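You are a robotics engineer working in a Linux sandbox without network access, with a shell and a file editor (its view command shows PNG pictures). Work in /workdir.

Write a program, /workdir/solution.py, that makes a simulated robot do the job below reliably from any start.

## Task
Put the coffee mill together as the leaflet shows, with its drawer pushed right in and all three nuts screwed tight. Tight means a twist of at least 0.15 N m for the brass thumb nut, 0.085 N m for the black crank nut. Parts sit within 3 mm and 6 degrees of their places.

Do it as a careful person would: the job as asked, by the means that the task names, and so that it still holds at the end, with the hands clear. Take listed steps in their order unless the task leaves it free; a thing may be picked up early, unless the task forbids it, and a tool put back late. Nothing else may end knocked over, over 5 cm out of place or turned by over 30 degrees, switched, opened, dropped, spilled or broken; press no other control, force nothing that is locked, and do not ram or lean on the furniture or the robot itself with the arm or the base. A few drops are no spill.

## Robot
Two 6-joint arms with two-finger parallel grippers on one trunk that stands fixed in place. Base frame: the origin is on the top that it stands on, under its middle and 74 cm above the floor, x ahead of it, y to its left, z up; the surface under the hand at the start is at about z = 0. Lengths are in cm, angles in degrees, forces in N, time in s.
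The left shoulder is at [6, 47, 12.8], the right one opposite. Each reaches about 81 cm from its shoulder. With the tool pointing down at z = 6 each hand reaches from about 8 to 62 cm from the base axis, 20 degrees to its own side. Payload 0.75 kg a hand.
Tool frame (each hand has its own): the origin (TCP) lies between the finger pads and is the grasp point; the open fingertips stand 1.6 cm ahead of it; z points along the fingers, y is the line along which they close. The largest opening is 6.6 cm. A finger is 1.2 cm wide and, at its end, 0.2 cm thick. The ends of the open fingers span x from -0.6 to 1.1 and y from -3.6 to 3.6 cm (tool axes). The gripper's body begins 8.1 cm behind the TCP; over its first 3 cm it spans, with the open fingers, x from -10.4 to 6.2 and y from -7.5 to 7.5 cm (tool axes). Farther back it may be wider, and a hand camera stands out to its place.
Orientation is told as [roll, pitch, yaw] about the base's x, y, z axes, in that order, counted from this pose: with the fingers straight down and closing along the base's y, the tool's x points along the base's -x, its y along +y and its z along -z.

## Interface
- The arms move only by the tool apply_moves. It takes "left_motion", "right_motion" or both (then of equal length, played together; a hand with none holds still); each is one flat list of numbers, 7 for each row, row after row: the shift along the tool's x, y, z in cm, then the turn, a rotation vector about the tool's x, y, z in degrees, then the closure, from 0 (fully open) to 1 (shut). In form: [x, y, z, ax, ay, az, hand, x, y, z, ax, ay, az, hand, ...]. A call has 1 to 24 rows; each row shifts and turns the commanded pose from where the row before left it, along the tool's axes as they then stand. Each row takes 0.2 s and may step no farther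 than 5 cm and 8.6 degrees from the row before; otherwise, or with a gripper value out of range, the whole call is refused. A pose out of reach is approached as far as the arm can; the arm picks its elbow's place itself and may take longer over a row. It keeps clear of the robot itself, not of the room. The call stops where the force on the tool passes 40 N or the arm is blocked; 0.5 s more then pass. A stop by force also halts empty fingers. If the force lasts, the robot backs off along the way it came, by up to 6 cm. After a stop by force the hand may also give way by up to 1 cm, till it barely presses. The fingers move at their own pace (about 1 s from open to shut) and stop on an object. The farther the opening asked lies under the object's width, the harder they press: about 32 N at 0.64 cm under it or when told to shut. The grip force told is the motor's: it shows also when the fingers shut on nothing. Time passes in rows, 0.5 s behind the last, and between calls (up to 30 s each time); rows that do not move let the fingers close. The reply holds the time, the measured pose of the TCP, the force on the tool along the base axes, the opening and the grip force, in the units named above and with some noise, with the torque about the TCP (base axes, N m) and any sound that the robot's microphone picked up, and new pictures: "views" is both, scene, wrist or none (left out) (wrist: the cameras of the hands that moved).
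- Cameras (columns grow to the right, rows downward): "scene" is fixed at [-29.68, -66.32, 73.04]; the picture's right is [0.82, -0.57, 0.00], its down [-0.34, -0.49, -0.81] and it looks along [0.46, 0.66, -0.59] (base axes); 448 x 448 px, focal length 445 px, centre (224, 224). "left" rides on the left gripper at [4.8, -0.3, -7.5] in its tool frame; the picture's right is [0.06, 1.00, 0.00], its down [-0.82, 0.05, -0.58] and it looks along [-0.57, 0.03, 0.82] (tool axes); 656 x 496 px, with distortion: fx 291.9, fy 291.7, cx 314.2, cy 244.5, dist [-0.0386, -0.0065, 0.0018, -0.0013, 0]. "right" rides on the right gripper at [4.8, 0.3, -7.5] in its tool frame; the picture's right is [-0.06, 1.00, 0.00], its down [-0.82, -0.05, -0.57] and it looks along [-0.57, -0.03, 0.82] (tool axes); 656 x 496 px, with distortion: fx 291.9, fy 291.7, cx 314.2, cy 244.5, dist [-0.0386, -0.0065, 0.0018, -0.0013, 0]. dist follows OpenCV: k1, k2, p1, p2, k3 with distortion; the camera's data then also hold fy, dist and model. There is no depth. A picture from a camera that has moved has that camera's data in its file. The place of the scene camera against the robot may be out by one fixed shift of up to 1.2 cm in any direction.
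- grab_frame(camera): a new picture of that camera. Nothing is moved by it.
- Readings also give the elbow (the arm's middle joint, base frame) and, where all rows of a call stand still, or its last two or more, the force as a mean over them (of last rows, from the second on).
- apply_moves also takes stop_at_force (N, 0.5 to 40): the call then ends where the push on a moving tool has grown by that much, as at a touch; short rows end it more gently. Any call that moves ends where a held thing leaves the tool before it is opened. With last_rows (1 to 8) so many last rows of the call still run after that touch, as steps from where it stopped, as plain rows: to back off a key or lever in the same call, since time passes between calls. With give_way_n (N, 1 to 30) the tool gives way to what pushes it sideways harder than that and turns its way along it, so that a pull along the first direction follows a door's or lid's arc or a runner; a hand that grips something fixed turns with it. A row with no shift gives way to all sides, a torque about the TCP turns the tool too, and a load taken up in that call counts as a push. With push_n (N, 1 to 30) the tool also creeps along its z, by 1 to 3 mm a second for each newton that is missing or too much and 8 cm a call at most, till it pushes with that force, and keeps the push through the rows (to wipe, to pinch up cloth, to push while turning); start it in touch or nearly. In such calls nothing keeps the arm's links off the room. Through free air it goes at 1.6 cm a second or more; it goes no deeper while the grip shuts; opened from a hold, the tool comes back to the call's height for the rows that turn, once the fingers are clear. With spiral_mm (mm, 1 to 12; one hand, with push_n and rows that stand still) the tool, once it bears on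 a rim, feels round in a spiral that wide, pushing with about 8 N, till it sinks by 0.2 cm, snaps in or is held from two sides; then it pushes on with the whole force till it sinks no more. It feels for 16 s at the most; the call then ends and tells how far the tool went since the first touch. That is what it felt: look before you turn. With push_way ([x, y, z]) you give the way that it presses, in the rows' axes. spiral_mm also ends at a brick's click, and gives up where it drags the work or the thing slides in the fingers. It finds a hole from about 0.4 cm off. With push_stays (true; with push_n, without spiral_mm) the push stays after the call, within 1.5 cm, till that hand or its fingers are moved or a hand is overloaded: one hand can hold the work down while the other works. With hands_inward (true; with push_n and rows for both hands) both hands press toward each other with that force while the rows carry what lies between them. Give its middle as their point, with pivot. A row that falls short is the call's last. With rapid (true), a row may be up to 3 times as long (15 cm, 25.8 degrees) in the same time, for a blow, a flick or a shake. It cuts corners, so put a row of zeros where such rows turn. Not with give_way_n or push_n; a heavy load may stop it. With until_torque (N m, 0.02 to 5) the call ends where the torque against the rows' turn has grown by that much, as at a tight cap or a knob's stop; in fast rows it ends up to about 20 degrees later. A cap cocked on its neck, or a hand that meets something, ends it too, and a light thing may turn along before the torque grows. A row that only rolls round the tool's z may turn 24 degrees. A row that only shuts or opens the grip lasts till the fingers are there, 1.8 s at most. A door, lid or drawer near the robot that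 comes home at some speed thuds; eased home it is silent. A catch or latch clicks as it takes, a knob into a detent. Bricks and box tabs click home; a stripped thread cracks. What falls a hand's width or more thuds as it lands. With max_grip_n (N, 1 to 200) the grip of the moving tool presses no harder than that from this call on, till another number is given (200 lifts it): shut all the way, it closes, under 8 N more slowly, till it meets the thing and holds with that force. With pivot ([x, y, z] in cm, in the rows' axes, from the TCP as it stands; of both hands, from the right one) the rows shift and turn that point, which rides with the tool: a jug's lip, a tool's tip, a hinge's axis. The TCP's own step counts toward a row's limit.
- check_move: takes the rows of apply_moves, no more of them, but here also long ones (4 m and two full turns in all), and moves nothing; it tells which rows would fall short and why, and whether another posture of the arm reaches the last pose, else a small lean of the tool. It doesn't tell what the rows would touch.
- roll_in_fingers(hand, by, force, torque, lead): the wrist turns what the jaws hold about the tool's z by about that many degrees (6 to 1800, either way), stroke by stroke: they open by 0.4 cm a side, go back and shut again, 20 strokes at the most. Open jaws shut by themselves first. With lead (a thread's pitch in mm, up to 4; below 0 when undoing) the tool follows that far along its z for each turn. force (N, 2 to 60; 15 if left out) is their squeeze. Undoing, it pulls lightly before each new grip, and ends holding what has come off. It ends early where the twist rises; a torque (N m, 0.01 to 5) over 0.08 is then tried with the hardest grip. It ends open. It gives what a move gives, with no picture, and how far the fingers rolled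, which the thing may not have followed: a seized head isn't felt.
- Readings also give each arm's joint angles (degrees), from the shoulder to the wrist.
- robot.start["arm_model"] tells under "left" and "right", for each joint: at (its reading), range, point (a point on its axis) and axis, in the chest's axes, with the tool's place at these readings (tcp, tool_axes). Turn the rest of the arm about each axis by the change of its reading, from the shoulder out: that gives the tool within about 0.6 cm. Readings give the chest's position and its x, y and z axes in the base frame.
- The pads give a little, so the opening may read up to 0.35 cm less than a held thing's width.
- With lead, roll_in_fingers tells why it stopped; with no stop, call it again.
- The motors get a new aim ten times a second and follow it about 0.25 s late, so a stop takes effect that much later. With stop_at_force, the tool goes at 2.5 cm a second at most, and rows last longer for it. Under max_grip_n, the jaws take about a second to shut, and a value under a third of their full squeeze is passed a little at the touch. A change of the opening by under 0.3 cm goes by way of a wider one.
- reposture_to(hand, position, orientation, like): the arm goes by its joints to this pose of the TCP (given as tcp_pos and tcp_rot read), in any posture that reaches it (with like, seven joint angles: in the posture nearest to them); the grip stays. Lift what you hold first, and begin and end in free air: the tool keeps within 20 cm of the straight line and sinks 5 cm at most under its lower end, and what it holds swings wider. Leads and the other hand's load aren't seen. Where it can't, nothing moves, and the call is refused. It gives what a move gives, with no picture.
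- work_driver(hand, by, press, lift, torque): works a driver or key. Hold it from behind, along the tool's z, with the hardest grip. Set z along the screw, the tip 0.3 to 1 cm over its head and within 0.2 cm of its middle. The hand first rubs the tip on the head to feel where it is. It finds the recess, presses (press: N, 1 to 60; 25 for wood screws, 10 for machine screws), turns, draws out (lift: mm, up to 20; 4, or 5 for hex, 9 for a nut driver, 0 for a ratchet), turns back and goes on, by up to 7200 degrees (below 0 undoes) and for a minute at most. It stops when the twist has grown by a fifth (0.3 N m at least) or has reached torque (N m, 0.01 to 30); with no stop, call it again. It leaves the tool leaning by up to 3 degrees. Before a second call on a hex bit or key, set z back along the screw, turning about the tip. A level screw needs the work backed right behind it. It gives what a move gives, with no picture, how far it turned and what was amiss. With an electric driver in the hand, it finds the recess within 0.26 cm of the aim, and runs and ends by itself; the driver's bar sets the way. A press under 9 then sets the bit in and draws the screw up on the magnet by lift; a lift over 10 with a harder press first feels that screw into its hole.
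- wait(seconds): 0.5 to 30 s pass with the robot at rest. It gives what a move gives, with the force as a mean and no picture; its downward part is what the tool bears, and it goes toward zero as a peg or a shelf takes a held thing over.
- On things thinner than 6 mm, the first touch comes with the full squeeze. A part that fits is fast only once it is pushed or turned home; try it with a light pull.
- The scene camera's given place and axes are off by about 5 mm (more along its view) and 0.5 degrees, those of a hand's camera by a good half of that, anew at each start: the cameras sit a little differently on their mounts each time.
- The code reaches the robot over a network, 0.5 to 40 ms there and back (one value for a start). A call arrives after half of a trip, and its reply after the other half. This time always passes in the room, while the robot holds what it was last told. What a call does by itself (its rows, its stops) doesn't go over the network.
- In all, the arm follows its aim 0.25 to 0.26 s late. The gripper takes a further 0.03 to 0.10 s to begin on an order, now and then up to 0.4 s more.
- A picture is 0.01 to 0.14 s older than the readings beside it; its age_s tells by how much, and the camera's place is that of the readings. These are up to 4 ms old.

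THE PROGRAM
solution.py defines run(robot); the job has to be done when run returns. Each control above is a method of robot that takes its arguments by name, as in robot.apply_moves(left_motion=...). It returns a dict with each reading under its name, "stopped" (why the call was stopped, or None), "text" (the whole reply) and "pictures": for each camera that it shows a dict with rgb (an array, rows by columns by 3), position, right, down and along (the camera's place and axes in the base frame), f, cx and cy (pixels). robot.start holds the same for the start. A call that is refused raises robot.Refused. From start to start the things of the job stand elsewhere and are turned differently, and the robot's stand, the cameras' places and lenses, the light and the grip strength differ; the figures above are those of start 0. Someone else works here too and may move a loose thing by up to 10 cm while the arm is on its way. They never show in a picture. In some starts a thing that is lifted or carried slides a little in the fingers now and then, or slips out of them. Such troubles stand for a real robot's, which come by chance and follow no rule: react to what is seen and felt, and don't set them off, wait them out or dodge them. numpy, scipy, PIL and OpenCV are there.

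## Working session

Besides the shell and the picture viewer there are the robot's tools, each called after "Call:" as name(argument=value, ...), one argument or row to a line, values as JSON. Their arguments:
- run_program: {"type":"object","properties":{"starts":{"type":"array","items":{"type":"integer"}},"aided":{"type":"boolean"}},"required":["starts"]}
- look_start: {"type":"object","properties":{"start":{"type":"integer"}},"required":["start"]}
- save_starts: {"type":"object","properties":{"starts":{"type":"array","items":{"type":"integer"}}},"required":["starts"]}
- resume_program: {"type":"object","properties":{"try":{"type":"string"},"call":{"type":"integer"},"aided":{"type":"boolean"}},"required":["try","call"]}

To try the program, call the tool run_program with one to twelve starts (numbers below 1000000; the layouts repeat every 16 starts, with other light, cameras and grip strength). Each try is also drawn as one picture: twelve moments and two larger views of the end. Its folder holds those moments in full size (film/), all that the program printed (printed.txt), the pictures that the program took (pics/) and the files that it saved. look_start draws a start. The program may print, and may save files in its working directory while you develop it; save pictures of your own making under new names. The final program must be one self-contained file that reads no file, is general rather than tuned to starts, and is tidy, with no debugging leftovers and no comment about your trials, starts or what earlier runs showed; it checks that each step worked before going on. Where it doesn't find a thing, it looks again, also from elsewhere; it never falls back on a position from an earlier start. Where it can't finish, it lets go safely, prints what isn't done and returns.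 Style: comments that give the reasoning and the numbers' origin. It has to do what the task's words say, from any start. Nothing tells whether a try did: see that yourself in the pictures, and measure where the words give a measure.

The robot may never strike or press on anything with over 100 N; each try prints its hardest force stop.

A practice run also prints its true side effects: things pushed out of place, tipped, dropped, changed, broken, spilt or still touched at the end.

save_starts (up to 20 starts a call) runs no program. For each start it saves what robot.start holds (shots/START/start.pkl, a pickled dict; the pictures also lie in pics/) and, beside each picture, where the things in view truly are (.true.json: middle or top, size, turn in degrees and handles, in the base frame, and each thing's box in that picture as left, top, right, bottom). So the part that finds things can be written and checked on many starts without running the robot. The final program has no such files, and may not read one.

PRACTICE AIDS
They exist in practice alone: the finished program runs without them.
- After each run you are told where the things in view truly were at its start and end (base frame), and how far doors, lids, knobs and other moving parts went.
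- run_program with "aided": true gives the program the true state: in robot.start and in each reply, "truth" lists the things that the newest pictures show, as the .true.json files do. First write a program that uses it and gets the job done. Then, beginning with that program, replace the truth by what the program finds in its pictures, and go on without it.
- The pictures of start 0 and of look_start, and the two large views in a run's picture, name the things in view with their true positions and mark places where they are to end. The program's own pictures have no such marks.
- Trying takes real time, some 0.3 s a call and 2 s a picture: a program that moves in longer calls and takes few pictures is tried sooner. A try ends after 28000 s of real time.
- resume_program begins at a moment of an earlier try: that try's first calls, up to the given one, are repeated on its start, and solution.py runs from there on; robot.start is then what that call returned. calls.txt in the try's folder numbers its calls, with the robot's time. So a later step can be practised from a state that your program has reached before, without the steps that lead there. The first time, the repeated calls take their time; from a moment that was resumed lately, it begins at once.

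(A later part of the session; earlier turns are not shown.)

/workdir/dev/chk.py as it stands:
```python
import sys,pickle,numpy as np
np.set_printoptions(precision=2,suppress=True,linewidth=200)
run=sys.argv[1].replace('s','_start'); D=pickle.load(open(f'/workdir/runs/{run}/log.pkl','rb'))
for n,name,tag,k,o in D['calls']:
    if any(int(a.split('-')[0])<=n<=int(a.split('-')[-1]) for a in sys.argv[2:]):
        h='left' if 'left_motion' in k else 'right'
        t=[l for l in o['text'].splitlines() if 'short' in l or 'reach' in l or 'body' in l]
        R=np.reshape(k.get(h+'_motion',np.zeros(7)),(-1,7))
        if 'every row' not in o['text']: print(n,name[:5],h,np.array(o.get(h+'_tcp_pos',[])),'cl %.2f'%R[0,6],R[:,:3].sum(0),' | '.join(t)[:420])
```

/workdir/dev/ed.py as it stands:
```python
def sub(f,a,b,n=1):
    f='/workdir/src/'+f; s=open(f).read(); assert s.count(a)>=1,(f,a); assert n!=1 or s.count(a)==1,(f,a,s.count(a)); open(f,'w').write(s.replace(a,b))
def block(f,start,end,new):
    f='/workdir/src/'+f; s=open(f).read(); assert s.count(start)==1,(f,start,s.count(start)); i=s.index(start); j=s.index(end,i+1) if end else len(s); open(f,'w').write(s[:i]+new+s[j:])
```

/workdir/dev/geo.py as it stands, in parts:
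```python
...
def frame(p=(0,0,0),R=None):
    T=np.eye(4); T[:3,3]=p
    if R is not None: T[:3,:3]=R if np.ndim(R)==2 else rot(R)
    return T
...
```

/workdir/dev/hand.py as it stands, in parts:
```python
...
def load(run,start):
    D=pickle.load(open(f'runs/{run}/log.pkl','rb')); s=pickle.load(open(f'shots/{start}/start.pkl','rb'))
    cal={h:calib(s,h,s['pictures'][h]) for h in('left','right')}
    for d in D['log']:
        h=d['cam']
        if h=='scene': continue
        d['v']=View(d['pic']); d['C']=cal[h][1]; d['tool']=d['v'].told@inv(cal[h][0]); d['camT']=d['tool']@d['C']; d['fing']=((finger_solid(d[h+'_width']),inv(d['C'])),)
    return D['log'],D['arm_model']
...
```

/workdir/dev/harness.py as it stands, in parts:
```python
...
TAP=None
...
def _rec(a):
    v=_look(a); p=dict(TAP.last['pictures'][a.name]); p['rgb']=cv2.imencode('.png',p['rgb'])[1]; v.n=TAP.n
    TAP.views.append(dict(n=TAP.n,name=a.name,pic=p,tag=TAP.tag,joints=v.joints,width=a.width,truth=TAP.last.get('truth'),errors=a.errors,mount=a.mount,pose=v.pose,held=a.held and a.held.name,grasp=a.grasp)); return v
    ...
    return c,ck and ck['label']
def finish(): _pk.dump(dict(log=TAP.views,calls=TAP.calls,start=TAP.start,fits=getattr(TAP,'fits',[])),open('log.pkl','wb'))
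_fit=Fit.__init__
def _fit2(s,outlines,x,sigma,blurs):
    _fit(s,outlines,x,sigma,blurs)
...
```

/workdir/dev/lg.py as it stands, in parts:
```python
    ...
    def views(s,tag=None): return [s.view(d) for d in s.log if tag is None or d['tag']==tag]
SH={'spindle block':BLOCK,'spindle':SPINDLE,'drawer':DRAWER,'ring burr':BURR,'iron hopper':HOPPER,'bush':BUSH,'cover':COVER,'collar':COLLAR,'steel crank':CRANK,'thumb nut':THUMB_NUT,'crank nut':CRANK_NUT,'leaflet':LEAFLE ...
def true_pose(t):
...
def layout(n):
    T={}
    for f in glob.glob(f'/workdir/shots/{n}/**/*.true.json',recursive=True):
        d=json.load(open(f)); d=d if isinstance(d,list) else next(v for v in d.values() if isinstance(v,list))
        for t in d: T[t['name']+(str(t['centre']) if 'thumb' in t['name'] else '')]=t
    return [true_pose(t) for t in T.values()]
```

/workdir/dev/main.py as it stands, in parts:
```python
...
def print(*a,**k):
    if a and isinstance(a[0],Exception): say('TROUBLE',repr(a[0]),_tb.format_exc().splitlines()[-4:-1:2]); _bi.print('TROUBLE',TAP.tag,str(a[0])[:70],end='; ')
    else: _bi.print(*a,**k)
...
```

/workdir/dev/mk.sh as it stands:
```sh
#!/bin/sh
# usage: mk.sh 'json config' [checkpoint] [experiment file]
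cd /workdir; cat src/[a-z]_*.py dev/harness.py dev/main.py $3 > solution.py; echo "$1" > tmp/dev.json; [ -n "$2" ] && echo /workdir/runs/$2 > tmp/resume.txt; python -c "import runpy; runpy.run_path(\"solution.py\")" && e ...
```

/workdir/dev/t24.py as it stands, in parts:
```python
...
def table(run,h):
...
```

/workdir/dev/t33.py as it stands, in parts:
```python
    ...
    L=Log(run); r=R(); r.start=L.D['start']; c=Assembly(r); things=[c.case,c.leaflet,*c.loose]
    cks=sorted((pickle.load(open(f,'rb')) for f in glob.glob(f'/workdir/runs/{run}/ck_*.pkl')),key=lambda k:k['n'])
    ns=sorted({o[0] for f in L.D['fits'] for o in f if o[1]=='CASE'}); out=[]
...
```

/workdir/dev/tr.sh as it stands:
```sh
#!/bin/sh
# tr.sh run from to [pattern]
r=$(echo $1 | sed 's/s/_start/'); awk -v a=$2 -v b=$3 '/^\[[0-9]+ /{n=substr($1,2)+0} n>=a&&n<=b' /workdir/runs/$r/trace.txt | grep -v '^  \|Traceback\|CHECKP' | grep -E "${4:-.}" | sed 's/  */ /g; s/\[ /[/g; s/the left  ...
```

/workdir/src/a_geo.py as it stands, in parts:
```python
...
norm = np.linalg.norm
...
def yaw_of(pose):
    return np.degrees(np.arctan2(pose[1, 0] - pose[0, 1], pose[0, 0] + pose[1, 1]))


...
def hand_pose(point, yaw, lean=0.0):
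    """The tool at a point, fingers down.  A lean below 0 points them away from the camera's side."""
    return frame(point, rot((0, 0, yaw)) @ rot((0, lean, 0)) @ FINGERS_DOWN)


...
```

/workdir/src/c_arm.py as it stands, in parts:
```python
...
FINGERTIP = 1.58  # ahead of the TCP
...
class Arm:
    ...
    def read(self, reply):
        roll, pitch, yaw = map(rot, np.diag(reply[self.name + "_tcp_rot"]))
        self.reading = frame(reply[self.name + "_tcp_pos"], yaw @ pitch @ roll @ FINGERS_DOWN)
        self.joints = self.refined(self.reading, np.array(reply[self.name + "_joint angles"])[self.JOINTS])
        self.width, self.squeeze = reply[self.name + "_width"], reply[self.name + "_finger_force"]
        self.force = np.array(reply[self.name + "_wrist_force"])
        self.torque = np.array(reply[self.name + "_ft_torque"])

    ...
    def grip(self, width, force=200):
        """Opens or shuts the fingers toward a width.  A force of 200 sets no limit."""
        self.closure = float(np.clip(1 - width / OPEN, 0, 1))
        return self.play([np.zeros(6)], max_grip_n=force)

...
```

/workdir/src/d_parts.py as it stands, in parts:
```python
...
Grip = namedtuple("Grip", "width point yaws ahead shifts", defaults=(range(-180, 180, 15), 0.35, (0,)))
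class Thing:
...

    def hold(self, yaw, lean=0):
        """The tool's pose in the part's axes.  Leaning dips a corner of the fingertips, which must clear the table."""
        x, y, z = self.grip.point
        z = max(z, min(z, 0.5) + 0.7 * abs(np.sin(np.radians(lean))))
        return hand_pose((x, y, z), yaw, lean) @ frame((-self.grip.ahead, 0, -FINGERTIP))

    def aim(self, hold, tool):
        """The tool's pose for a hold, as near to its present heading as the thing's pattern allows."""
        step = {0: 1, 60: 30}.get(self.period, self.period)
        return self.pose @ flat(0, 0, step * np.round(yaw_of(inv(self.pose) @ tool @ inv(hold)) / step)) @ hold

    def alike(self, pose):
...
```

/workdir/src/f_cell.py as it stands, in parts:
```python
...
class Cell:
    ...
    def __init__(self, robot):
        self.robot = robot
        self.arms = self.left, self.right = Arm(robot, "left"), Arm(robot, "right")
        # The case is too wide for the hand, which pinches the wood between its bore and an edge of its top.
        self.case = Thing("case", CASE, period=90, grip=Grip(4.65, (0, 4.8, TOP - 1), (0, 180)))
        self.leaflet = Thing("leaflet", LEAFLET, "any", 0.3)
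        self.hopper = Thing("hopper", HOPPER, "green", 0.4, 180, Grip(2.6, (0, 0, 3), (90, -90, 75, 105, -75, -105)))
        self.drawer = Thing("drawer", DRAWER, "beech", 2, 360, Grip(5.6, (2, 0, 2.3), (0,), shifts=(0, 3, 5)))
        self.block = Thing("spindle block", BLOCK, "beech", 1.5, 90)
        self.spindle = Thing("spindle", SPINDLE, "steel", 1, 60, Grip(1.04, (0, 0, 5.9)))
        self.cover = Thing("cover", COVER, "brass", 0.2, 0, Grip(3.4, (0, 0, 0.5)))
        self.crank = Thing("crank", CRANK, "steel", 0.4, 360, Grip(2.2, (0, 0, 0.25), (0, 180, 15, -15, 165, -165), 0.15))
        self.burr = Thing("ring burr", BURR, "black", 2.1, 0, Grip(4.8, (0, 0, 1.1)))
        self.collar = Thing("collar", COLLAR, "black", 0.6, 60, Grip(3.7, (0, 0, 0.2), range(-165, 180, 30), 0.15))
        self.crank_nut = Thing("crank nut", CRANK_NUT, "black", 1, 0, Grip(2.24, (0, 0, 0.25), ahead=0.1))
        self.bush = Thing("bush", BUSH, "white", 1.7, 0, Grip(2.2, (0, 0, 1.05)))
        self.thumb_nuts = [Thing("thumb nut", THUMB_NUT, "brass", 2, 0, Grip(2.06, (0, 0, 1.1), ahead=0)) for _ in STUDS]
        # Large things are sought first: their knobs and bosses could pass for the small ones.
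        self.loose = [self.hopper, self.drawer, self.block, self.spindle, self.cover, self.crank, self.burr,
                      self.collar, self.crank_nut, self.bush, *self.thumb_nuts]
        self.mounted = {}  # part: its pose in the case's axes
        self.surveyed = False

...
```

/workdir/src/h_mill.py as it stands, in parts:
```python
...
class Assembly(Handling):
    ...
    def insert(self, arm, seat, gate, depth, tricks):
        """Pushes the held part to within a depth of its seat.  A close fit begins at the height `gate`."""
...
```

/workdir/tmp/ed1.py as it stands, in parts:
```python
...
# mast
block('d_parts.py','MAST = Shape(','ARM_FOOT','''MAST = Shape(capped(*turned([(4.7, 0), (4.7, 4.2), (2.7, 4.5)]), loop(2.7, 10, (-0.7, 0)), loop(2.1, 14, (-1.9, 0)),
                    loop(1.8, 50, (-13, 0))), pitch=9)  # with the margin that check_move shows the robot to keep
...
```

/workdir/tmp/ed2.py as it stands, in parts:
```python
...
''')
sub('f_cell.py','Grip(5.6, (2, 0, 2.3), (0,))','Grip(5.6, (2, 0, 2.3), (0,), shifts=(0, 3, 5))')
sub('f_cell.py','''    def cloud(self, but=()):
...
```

```bash
cd /workdir; echo == 42; sh dev/tr.sh 030s42 377 420 | cut -c1-200 | head -24; python dev/chk.py 030s42 377-417 | cut -c1-330 | head; echo == 43; sh dev/tr.sh 030s43 62 150 | cut -c1-200
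```

```text
== 42
[377 390] sight -> (18.14 -0.01 0.02 y-1.3 t0.2) 0.83 TRUE [18.4, -0.1] y-91 t0 z0.0
[377 390] inspect -> fit 0.79/847 [-0.01 -0.01 0.11 -0.06 -0. -0.36] hopper (-0.01 0.00 10.11 y-45.4 t0.1) TRUE [18.4, -0.1] y134 t0 z10.0
[377 390] inspect -> fit 0.67/186 [0. -0. -0.01 0.14 -0.32 0.23] spindle (0.02 0.00 6.36 y-31.5 t0.2) TRUE [18.5, -0.1] y-152 t0 z6.3
[377 390] check_seat left hopper -> True (18.15 0.01 10.13 y-46.6 t0.2)
[377 390] DONE hopper cpu 48
[384 404] reach_for -> right (-0.23 -0.88 2.39 y75.0 t35.0)
[385 404] spot right thumb nut -> 0.26 (1.55 -7.08 0.15 y3.1 t0.0) 0.74 TRUE [1.9, -7.5] y-65 t0 z0.0
[388 407] glide -> True (1.1, 1.5) [-0.03 0.05 1.05 0.02 0.01 -0.06] F [-0. 0. 3.]
[389 407] spot right thumb nut -> 0.03 (1.53 -7.05 0.17 y2.9 t0.0) 0.73 TRUE [1.9, -7.5] y-65 t0 z0.0
[393 412] glide -> True (0,) [0.02 -0.21 -0.14 0.16 0.15 0.13] F [-0. -0. 1.]
[403 422] seek thumb nut -> None (1.96 -6.11 -0.02 y1.9 t0.0) TRUE [2.3, -6.5] y-10 t0 z0.0
[403 422] reach_for -> None
[403 422] reach_for -> None
[403 422] TROUBLE Trouble('the thumb nut could not be picked up') [' ~~~~~~~~~^^^^^^^', ' raise Trouble(f"the {thing.name} could not be picked up")']
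[407 442] reach_for -> None
[407 442] reach_for -> None
[407 442] TROUBLE Trouble('the thumb nut could not be picked up') [' ~~~~~~~~~^^^^^^^', ' raise Trouble(f"the {thing.name} could not be picked up")']
[409 457] reach_for -> None
[409 457] reach_for -> None
[409 457] TROUBLE Trouble('the thumb nut could not be picked up') [' ~~~~~~~~~^^^^^^^', ' raise Trouble(f"the {thing.name} could not be picked up")']
[411 473] reach_for -> None
[411 473] reach_for -> None
[411 473] TROUBLE Trouble('the thumb nut could not be picked up') [' ~~~~~~~~~^^^^^^^', ' raise Trouble(f"the {thing.name} could not be picked up")']
[413 488] reach_for -> None
377 grab_ right [] cl 0.00 [0. 0. 0.] 
379 apply left [31.79 40.74 20.67] cl 0.00 [43.91 13.98 -2.96] 
383 apply right [ 0.58 -7.64 10.75] cl 0.00 [ 0.92 53.76  1.94] 
384 apply right [ 0.17 -7.86  6.06] cl 0.00 [3.1  0.28 3.5 ] 
385 grab_ right [] cl 0.00 [0. 0. 0.] 
386 apply right [-0.31 -7.09  6.19] cl 0.00 [-1.19  0.93  0.06] 
387 apply right [-0.42 -7.35  5.11] cl 0.42 [ 1.56 -0.19  0.82] 
388 apply right [-0.58 -7.32  3.94] cl 0.42 [0.7  0.06 0.87] 
389 grab_ right [] cl 0.00 [0. 0. 0.] 
390 apply right [-0.63 -7.27  3.7 ] cl 0.42 [0.21 0.05 0.18] 
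== 43
[62 61] DONE survey cpu 24
[67 97] sight -> (18.57 2.09 -0.00 y0.5 t0.2) 0.87 TRUE [18.5, 2.0] y-90 t0 z0.0
[74 104] glide -> True (0, 0.6) [0.03 0. 0. -0.09 -0.03 0. ] F [1. -3. 5.]
[77 107] sight -> (18.26 3.33 0.02 y-1.2 t0.3) 0.76 TRUE [18.1, 3.3] y-92 t0 z0.0
[79 108] sight -> (18.22 3.95 0.05 y-1.1 t0.4) 0.49 TRUE [18.0, 3.9] y-92 t0 z0.0
[81 109] sight -> (18.21 3.95 0.03 y-1.0 t0.3) 0.47 TRUE [18.0, 3.9] y-92 t0 z0.0
[83 111] sight -> (18.20 3.99 0.04 y-1.1 t0.2) 0.48 TRUE [18.0, 3.9] y-92 t0 z0.0
[85 112] sight -> (18.25 3.96 0.05 y-0.8 t0.3) 0.75 TRUE [18.1, 3.9] y-91 t0 z0.0
[88 115] sight -> (18.14 3.97 0.02 y-0.9 t0.1) 0.87 TRUE [18.1, 3.9] y-91 t0 z0.0
[88 115] move_case (18.48 3.98 0.00 y0.2 t0.0) -> None (18.13 3.95 0.00 y-0.9 t0.0) TRUE [18.1, 3.9] y-91 t0 z0.0
[95 126] reach_for -> right (0.23 -0.88 2.39 y105.0 t35.0)
[96 126] spot right thumb nut -> 0.08 (7.90 -5.28 0.07 y-1.0 t0.0) 0.81 TRUE [7.9, -5.3] y-96 t0 z0.0
[99 129] glide -> True (1.1, 1.5) [-0.02 -0.04 1.13 -0.33 0.06 -0.01] F [-1. 1. 4.]
[100 129] spot right thumb nut -> 0.05 (7.88 -5.24 0.08 y1.6 t0.0) 0.79 TRUE [7.9, -5.3] y-96 t0 z0.0
[105 134] glide -> True (0,) [0.03 -0.14 -0.1 -0.26 0.19 -0.19] F [-0. -0. 2.]
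[116 146] seek thumb nut -> None (7.85 -4.46 -0.01 y0.4 t0.0) TRUE [7.9, -4.5] y-97 t0 z0.0
[123 154] reach_for -> right (-0.00 -0.64 2.54 y90.0 t24.0)
[124 154] spot right thumb nut -> 0.04 (7.87 -4.50 0.09 y-0.2 t0.0) 0.83 TRUE [7.9, -4.5] y-97 t0 z0.0
[127 156] glide -> True (1.1, 1.5) [0.02 0.07 1.1 -0.24 -0.21 -0.01] F [0. 2. 4.]
[128 156] spot right thumb nut -> 0.05 (7.87 -4.55 0.11 y-3.1 t0.0) 0.86 TRUE [7.9, -4.5] y-97 t0 z0.0
[132 160] glide -> True (0,) [0.03 0.11 0.07 0.06 -0.11 0.01] F [-1. -7. 2.]
[135 163] check_load -> fit 0.76/151 [-0.04 -0. 0.02 -0.01 -0.41 -0.07] w1.94 grasp [0.56 -0. 2.61] TRUE [8.0, -4.6] y-97 t0 z2.6
[139 166] check_load -> fit 0.74/147 [0.01 -0. 0.01 -0.04 -0.14 0.06] w1.94 grasp [0.57 -0. 2.62] TRUE [9.9, -19.8] y-63 t1 z3.1
[144 171] glide -> False (0.3, 0.6) [0.1 0.31 2.2 0.83 -0.23 -0.28] F [-2. -11. 37.] TRUE [10.2, -19.8] y-66 t4 z2.9
[145 173] press -> None {} (10.20 -20.92 4.86 y123.3 t22.5) F [3. 4. 6.] TRUE [9.9, -20.5] y-66 t6 z2.9 []
[147 176] put_down right -> None
[147 176] DONE parts within reach cpu 47
```

```bash
cd /workdir; echo == 34; W=260 sh dev/tr.sh 030s34 731 790 | head -40
```

```text
== 34
[731 921] sight -> (17.72 -0.99 -0.05 y0.6 t0.4) 0.88 TRUE [18.0, -1.0] y-90 t0 z0.0
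[731 921] inspect -> fit 0.81/469 [-0.08 -0.01 0.08 0.59 -0.02 -0.12] cover (-0.07 -0.03 14.08 y14.9 t0.6) TRUE [17.9, -0.9] y-89 t0 z14.0
[731 921] inspect -> fit 0.69/122 [-0. -0. 0. 0.23 0.22 0.41] spindle (0.00 -0.07 6.35 y89.3 t0.3) TRUE [18.0, -1.0] y-90 t0 z6.3
[731 921] check_seat right cover -> True (17.66 -0.92 14.03 y15.5 t0.2)
[731 921] DONE cover cpu 115
[731 921] reach_for -> None
[731 921] reach_for -> None
[731 921] TROUBLE Trouble('the collar could not be picked up') [' ~~~~~~~~~^^^^^^^', ' raise Trouble(f"the {thing.name} could not be picked up")']
[746 964] STOP the force on the tool passed its limit at 50 N (the readings are from after the stop); the commanded pose is now the m
[746 964] TROUBLE Trouble('the force on the tool passed its limit at 50 N (the readings are from after the stop); the commanded pose is now the measured one') [' ~~~~~~~~~~^^^^^^^^^^^^^^^^^^^^', ' raise Trouble(stopped)']
[751 967] STOP the force on the tool passed its limit at 40 N (the readings are from after the stop); the commanded pose is now the me
[751 967] TROUBLE Trouble('the force on the tool passed its limit at 40 N (the readings are from after the stop); the commanded pose is now the measured one') [' ~~~~~~~~~~^^^^^^^^^^^^^^^^^^^^^^^^^^^^^^^', ' raise Trouble(stopped)']
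[762 977] STOP the force on the tool passed its limit at 48 N (the readings are from after the stop); the commanded pose is now the m
[762 977] TROUBLE Trouble('the force on the tool passed its limit at 48 N (the readings are from after the stop); the commanded pose is now the measured one') [' ~~~~~~~~~~^^^^^^^^^^^^^^^^^^^^', ' raise Trouble(stopped)']
[774 987] STOP the force on the tool passed its limit at 47 N (the readings are from after the stop); the commanded pose is now the m
[774 987] TROUBLE Trouble('the force on the tool passed its limit at 47 N (the readings are from after the stop); the commanded pose is now the measured one') [' ~~~~~~~~~~^^^^^^^^^^^^^^^^^^^^', ' raise Trouble(stopped)']
[779 990] STOP the force on the tool passed its limit at 40 N (the readings are from after the stop); the commanded pose is now the me
[779 990] TROUBLE Trouble('the force on the tool passed its limit at 40 N (the readings are from after the stop); the commanded pose is now the measured one') [' ~~~~~~~~~~^^^^^^^^^^^^^^^^^^^^^^^^^^^^^^^', ' raise Trouble(stopped)']
```

```bash
cd /workdir/dev; cat > ck.py <<'E'
from lg import *
names='case leaflet hopper drawer block spindle cover crank burr collar cnut bush tnut tnut'.split()
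for a in sys.argv[1:]:
    run,n=a.split(':'); run=run.replace('s','_start')
    n=n or min(int(f.split('_')[-1][:-4]) for f in glob.glob(f'/workdir/runs/{run}/ck_*.pkl'))
    ck=pickle.load(open(f'/workdir/runs/{run}/ck_{n}.pkl','rb')); st=ck['state']
    T=layout(int(run.split('start')[1])%16)
    key=dict(hopper='iron hopper',block='spindle block',crank='steel crank',burr='ring burr',cnut='crank nut',tnut='thumb nut')
    def f(k,p):
        if p is None: return k+':NONE'
        d=min([norm((q-p)[:2,3]) for kk,q in T if kk==key.get(k,k)],default=-1)
        return '%s(%.1f %.1f y%.0f)d%.1f'%(k,*p[:2,3],yaw_of(p),d) if d>1.2 or d<0 else ''
    print(run,ck['label'],*filter(None,[f(k,s['pose']) for k,s in zip(names,st[3:])]))
E
python ck.py 030s42: 030s43: 030s34: 030s36: 030s45: 030s39: 030s41: 030s35: 026s18: 026s20: 026s21: 026s23: 026s26: 026s27: 026s29: 026s31:
```

```text
030_start42 parts within reach block(-0.5 31.2 y-1)d-1.0
030_start43 survey case(18.5 2.0 y0)d-1.0 block(5.1 30.8 y85)d-1.0 crank:NONE
030_start34 survey leaflet(28.2 -24.2 y-12)d4.4 block(3.7 23.8 y68)d-1.0 collar(53.1 -38.5 y6)d30.5 tnut(-2.8 -23.3 y-1)d19.9
030_start36 survey case(18.6 2.1 y1)d-1.0 block(4.3 27.1 y66)d-1.0
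030_start45 survey crank:NONE cnut(4.2 -27.7 y2)d-1.0
030_start39 survey case(18.8 -2.9 y1)d-1.0 block(-1.6 24.3 y9)d-1.0
030_start41 parts within reach block(-0.9 24.9 y28)d-1.0 tnut(1.0 -21.0 y0)d13.4
030_start35 parts within reach burr(14.8 27.0 y2)d1.2
026_start18 parts within reach block(3.7 23.7 y67)d-1.0 tnut(-2.6 -23.5 y1)d19.9
026_start20 parts within reach case(18.4 2.1 y1)d-1.0 block(4.2 27.2 y66)d-1.0
026_start21 parts within reach case(18.2 2.2 y1)d-1.0
026_start23 survey case(18.6 -2.7 y1)d-1.0 leaflet(32.2 -32.2 y0)d1.2 block(-1.6 24.5 y9)d-1.0
026_start26 parts within reach block(-0.3 31.1 y-2)d-1.0
026_start27 parts within reach case(19.0 2.0 y-0)d-1.0 block(5.5 30.6 y84)d-1.0
026_start29 survey cnut(4.1 -27.7 y0)d-1.0
026_start31 survey case(18.6 1.9 y-0)d-1.0 block(6.0 30.9 y74)d-1.0
```

View /workdir/runs/030_start34/film.png

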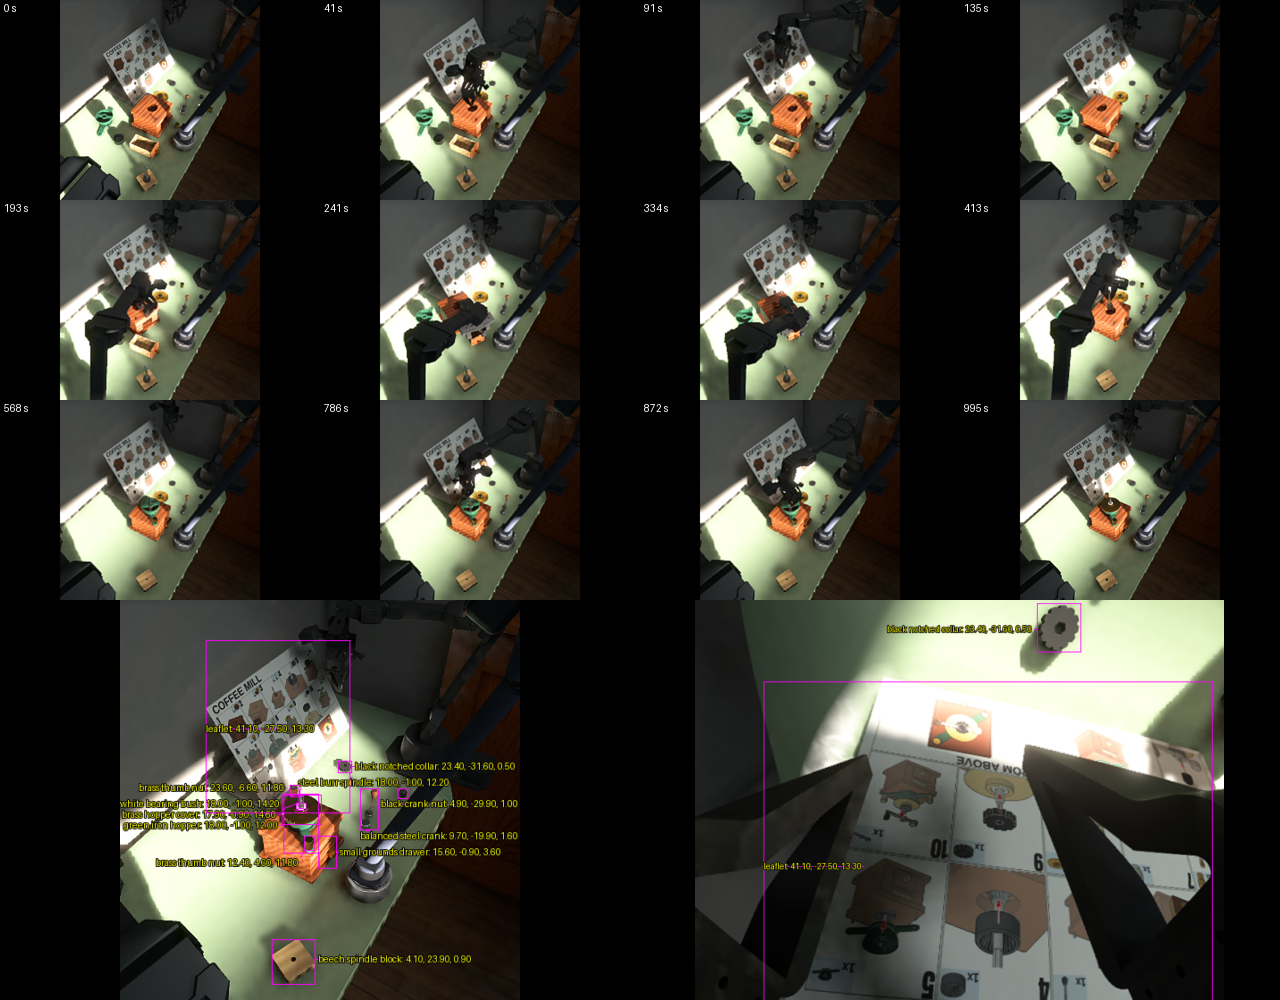

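```bash
cd /workdir; ls -la runs/*/log.pkl | awk '{print $9,int($5/1e6)}' | tr '\n' ' '; rm -f runs/0[012][0-9]_*/ck_*.pkl; python - <<'E'
s=open('/workdir/dev/harness.py').read()
s=s.replace("""def finish(): _pk.dump(dict(log=TAP.views,calls=TAP.calls,start=TAP.start,fits=getattr(TAP,'fits',[])),open('log.pkl','wb'))""",
"""def finish():
    b=_pk.dumps(dict(log=TAP.views,calls=TAP.calls,start=TAP.start,fits=getattr(TAP,'fits',[])))
    open('log.pkl','wb').write(b)""")
s=s.replace("p['rgb']=cv2.imencode('.png',p['rgb'])[1]","p['rgb']=(cv2.imencode('.png',p['rgb']) if TAP.tag=='survey' else cv2.imencode('.jpg',p['rgb'],[cv2.IMWRITE_JPEG_QUALITY,98,cv2.IMWRITE_JPEG_SAMPLING_FACTOR,cv2.IMWRITE_JPEG_SAMPLING_FACTOR_444]))[1]")
open('/workdir/dev/harness.py','w').write(s)
E
cat > tmp/e7.py <<'E'
import sys; sys.path.insert(0,'/workdir/dev')
from ed import *
block('d_parts.py','    def hold(self','    def aim(self','''    def hold(self, yaw, lean=0):
        """The tool's pose in the part's axes.

        The hand leans about the middle of the pads' contact, 0.5 cm behind the fingertips: at a pad's
        edge a round part squirts out.  Leaning dips a corner of the tips, which must clear the table.
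        """
        x, y, z = self.grip.point
        z = max(z, min(z, 0.5) + 0.45 * abs(np.sin(np.radians(lean))))
        return hand_pose((x, y, z + 0.5), yaw, lean) @ frame((-0.35 if lean else -self.grip.ahead, 0, 0.5 - FINGERTIP))

''')
sub('f_cell.py','Grip(5.6, (2, 0, 2.3)','Grip(5.6, (1.9, 0, 2.3)')
E
python tmp/e7.py; sh dev/mk.sh '{"until":"survey"}'; nproc; free -g | head -2
```

```text
runs/004_start0/log.pkl 31 runs/004_start2/log.pkl 31 runs/006_start0/log.pkl 0 runs/006_start2/log.pkl 0 runs/007_start3/log.pkl 12 runs/008_start3/log.pkl 11 runs/009_start0/log.pkl 20 runs/009_start5/log.pkl 20 runs/009_start8/log.pkl 20 runs/010_start2/log.pkl 37 runs/010_start8/log.pkl 31 runs/011_start8/log.pkl 9 runs/013_start0/log.pkl 10 runs/013_start1/log.pkl 11 runs/013_start2/log.pkl 10 runs/013_start4/log.pkl 10 runs/014_start0/log.pkl 13 runs/015_start0/log.pkl 7 runs/016_start0/log.pkl 8 runs/017_start0/log.pkl 19 runs/017_start1/log.pkl 11 runs/017_start4/log.pkl 19 runs/018_start0/log.pkl 36 runs/018_start1/log.pkl 14 runs/018_start6/log.pkl 37 runs/020_start2/log.pkl 22 runs/020_start3/log.pkl 39 runs/020_start7/log.pkl 28 runs/021_start1/log.pkl 16 runs/022_start4/log.pkl 28 runs/022_start5/log.pkl 29 runs/022_start9/log.pkl 26 runs/024_start11/log.pkl 24 runs/024_start12/log.pkl 24 runs/024_start13/log.pkl 23 runs/024_start14/log.pkl 23 runs/024_start4/log.pkl 22 runs/024_start9/log.pkl 24 runs/025_start11/log.pkl 33 runs/025_start13/log.pkl 31 runs/025_start15/log.pkl 12 runs/026_start20/log.pkl 31 runs/026_start27/log.pkl 27 runs/030_start42/log.pkl 32 built
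2
               total        used        free      shared  buff/cache   available
Mem:               3           0           2           0           0           3
```

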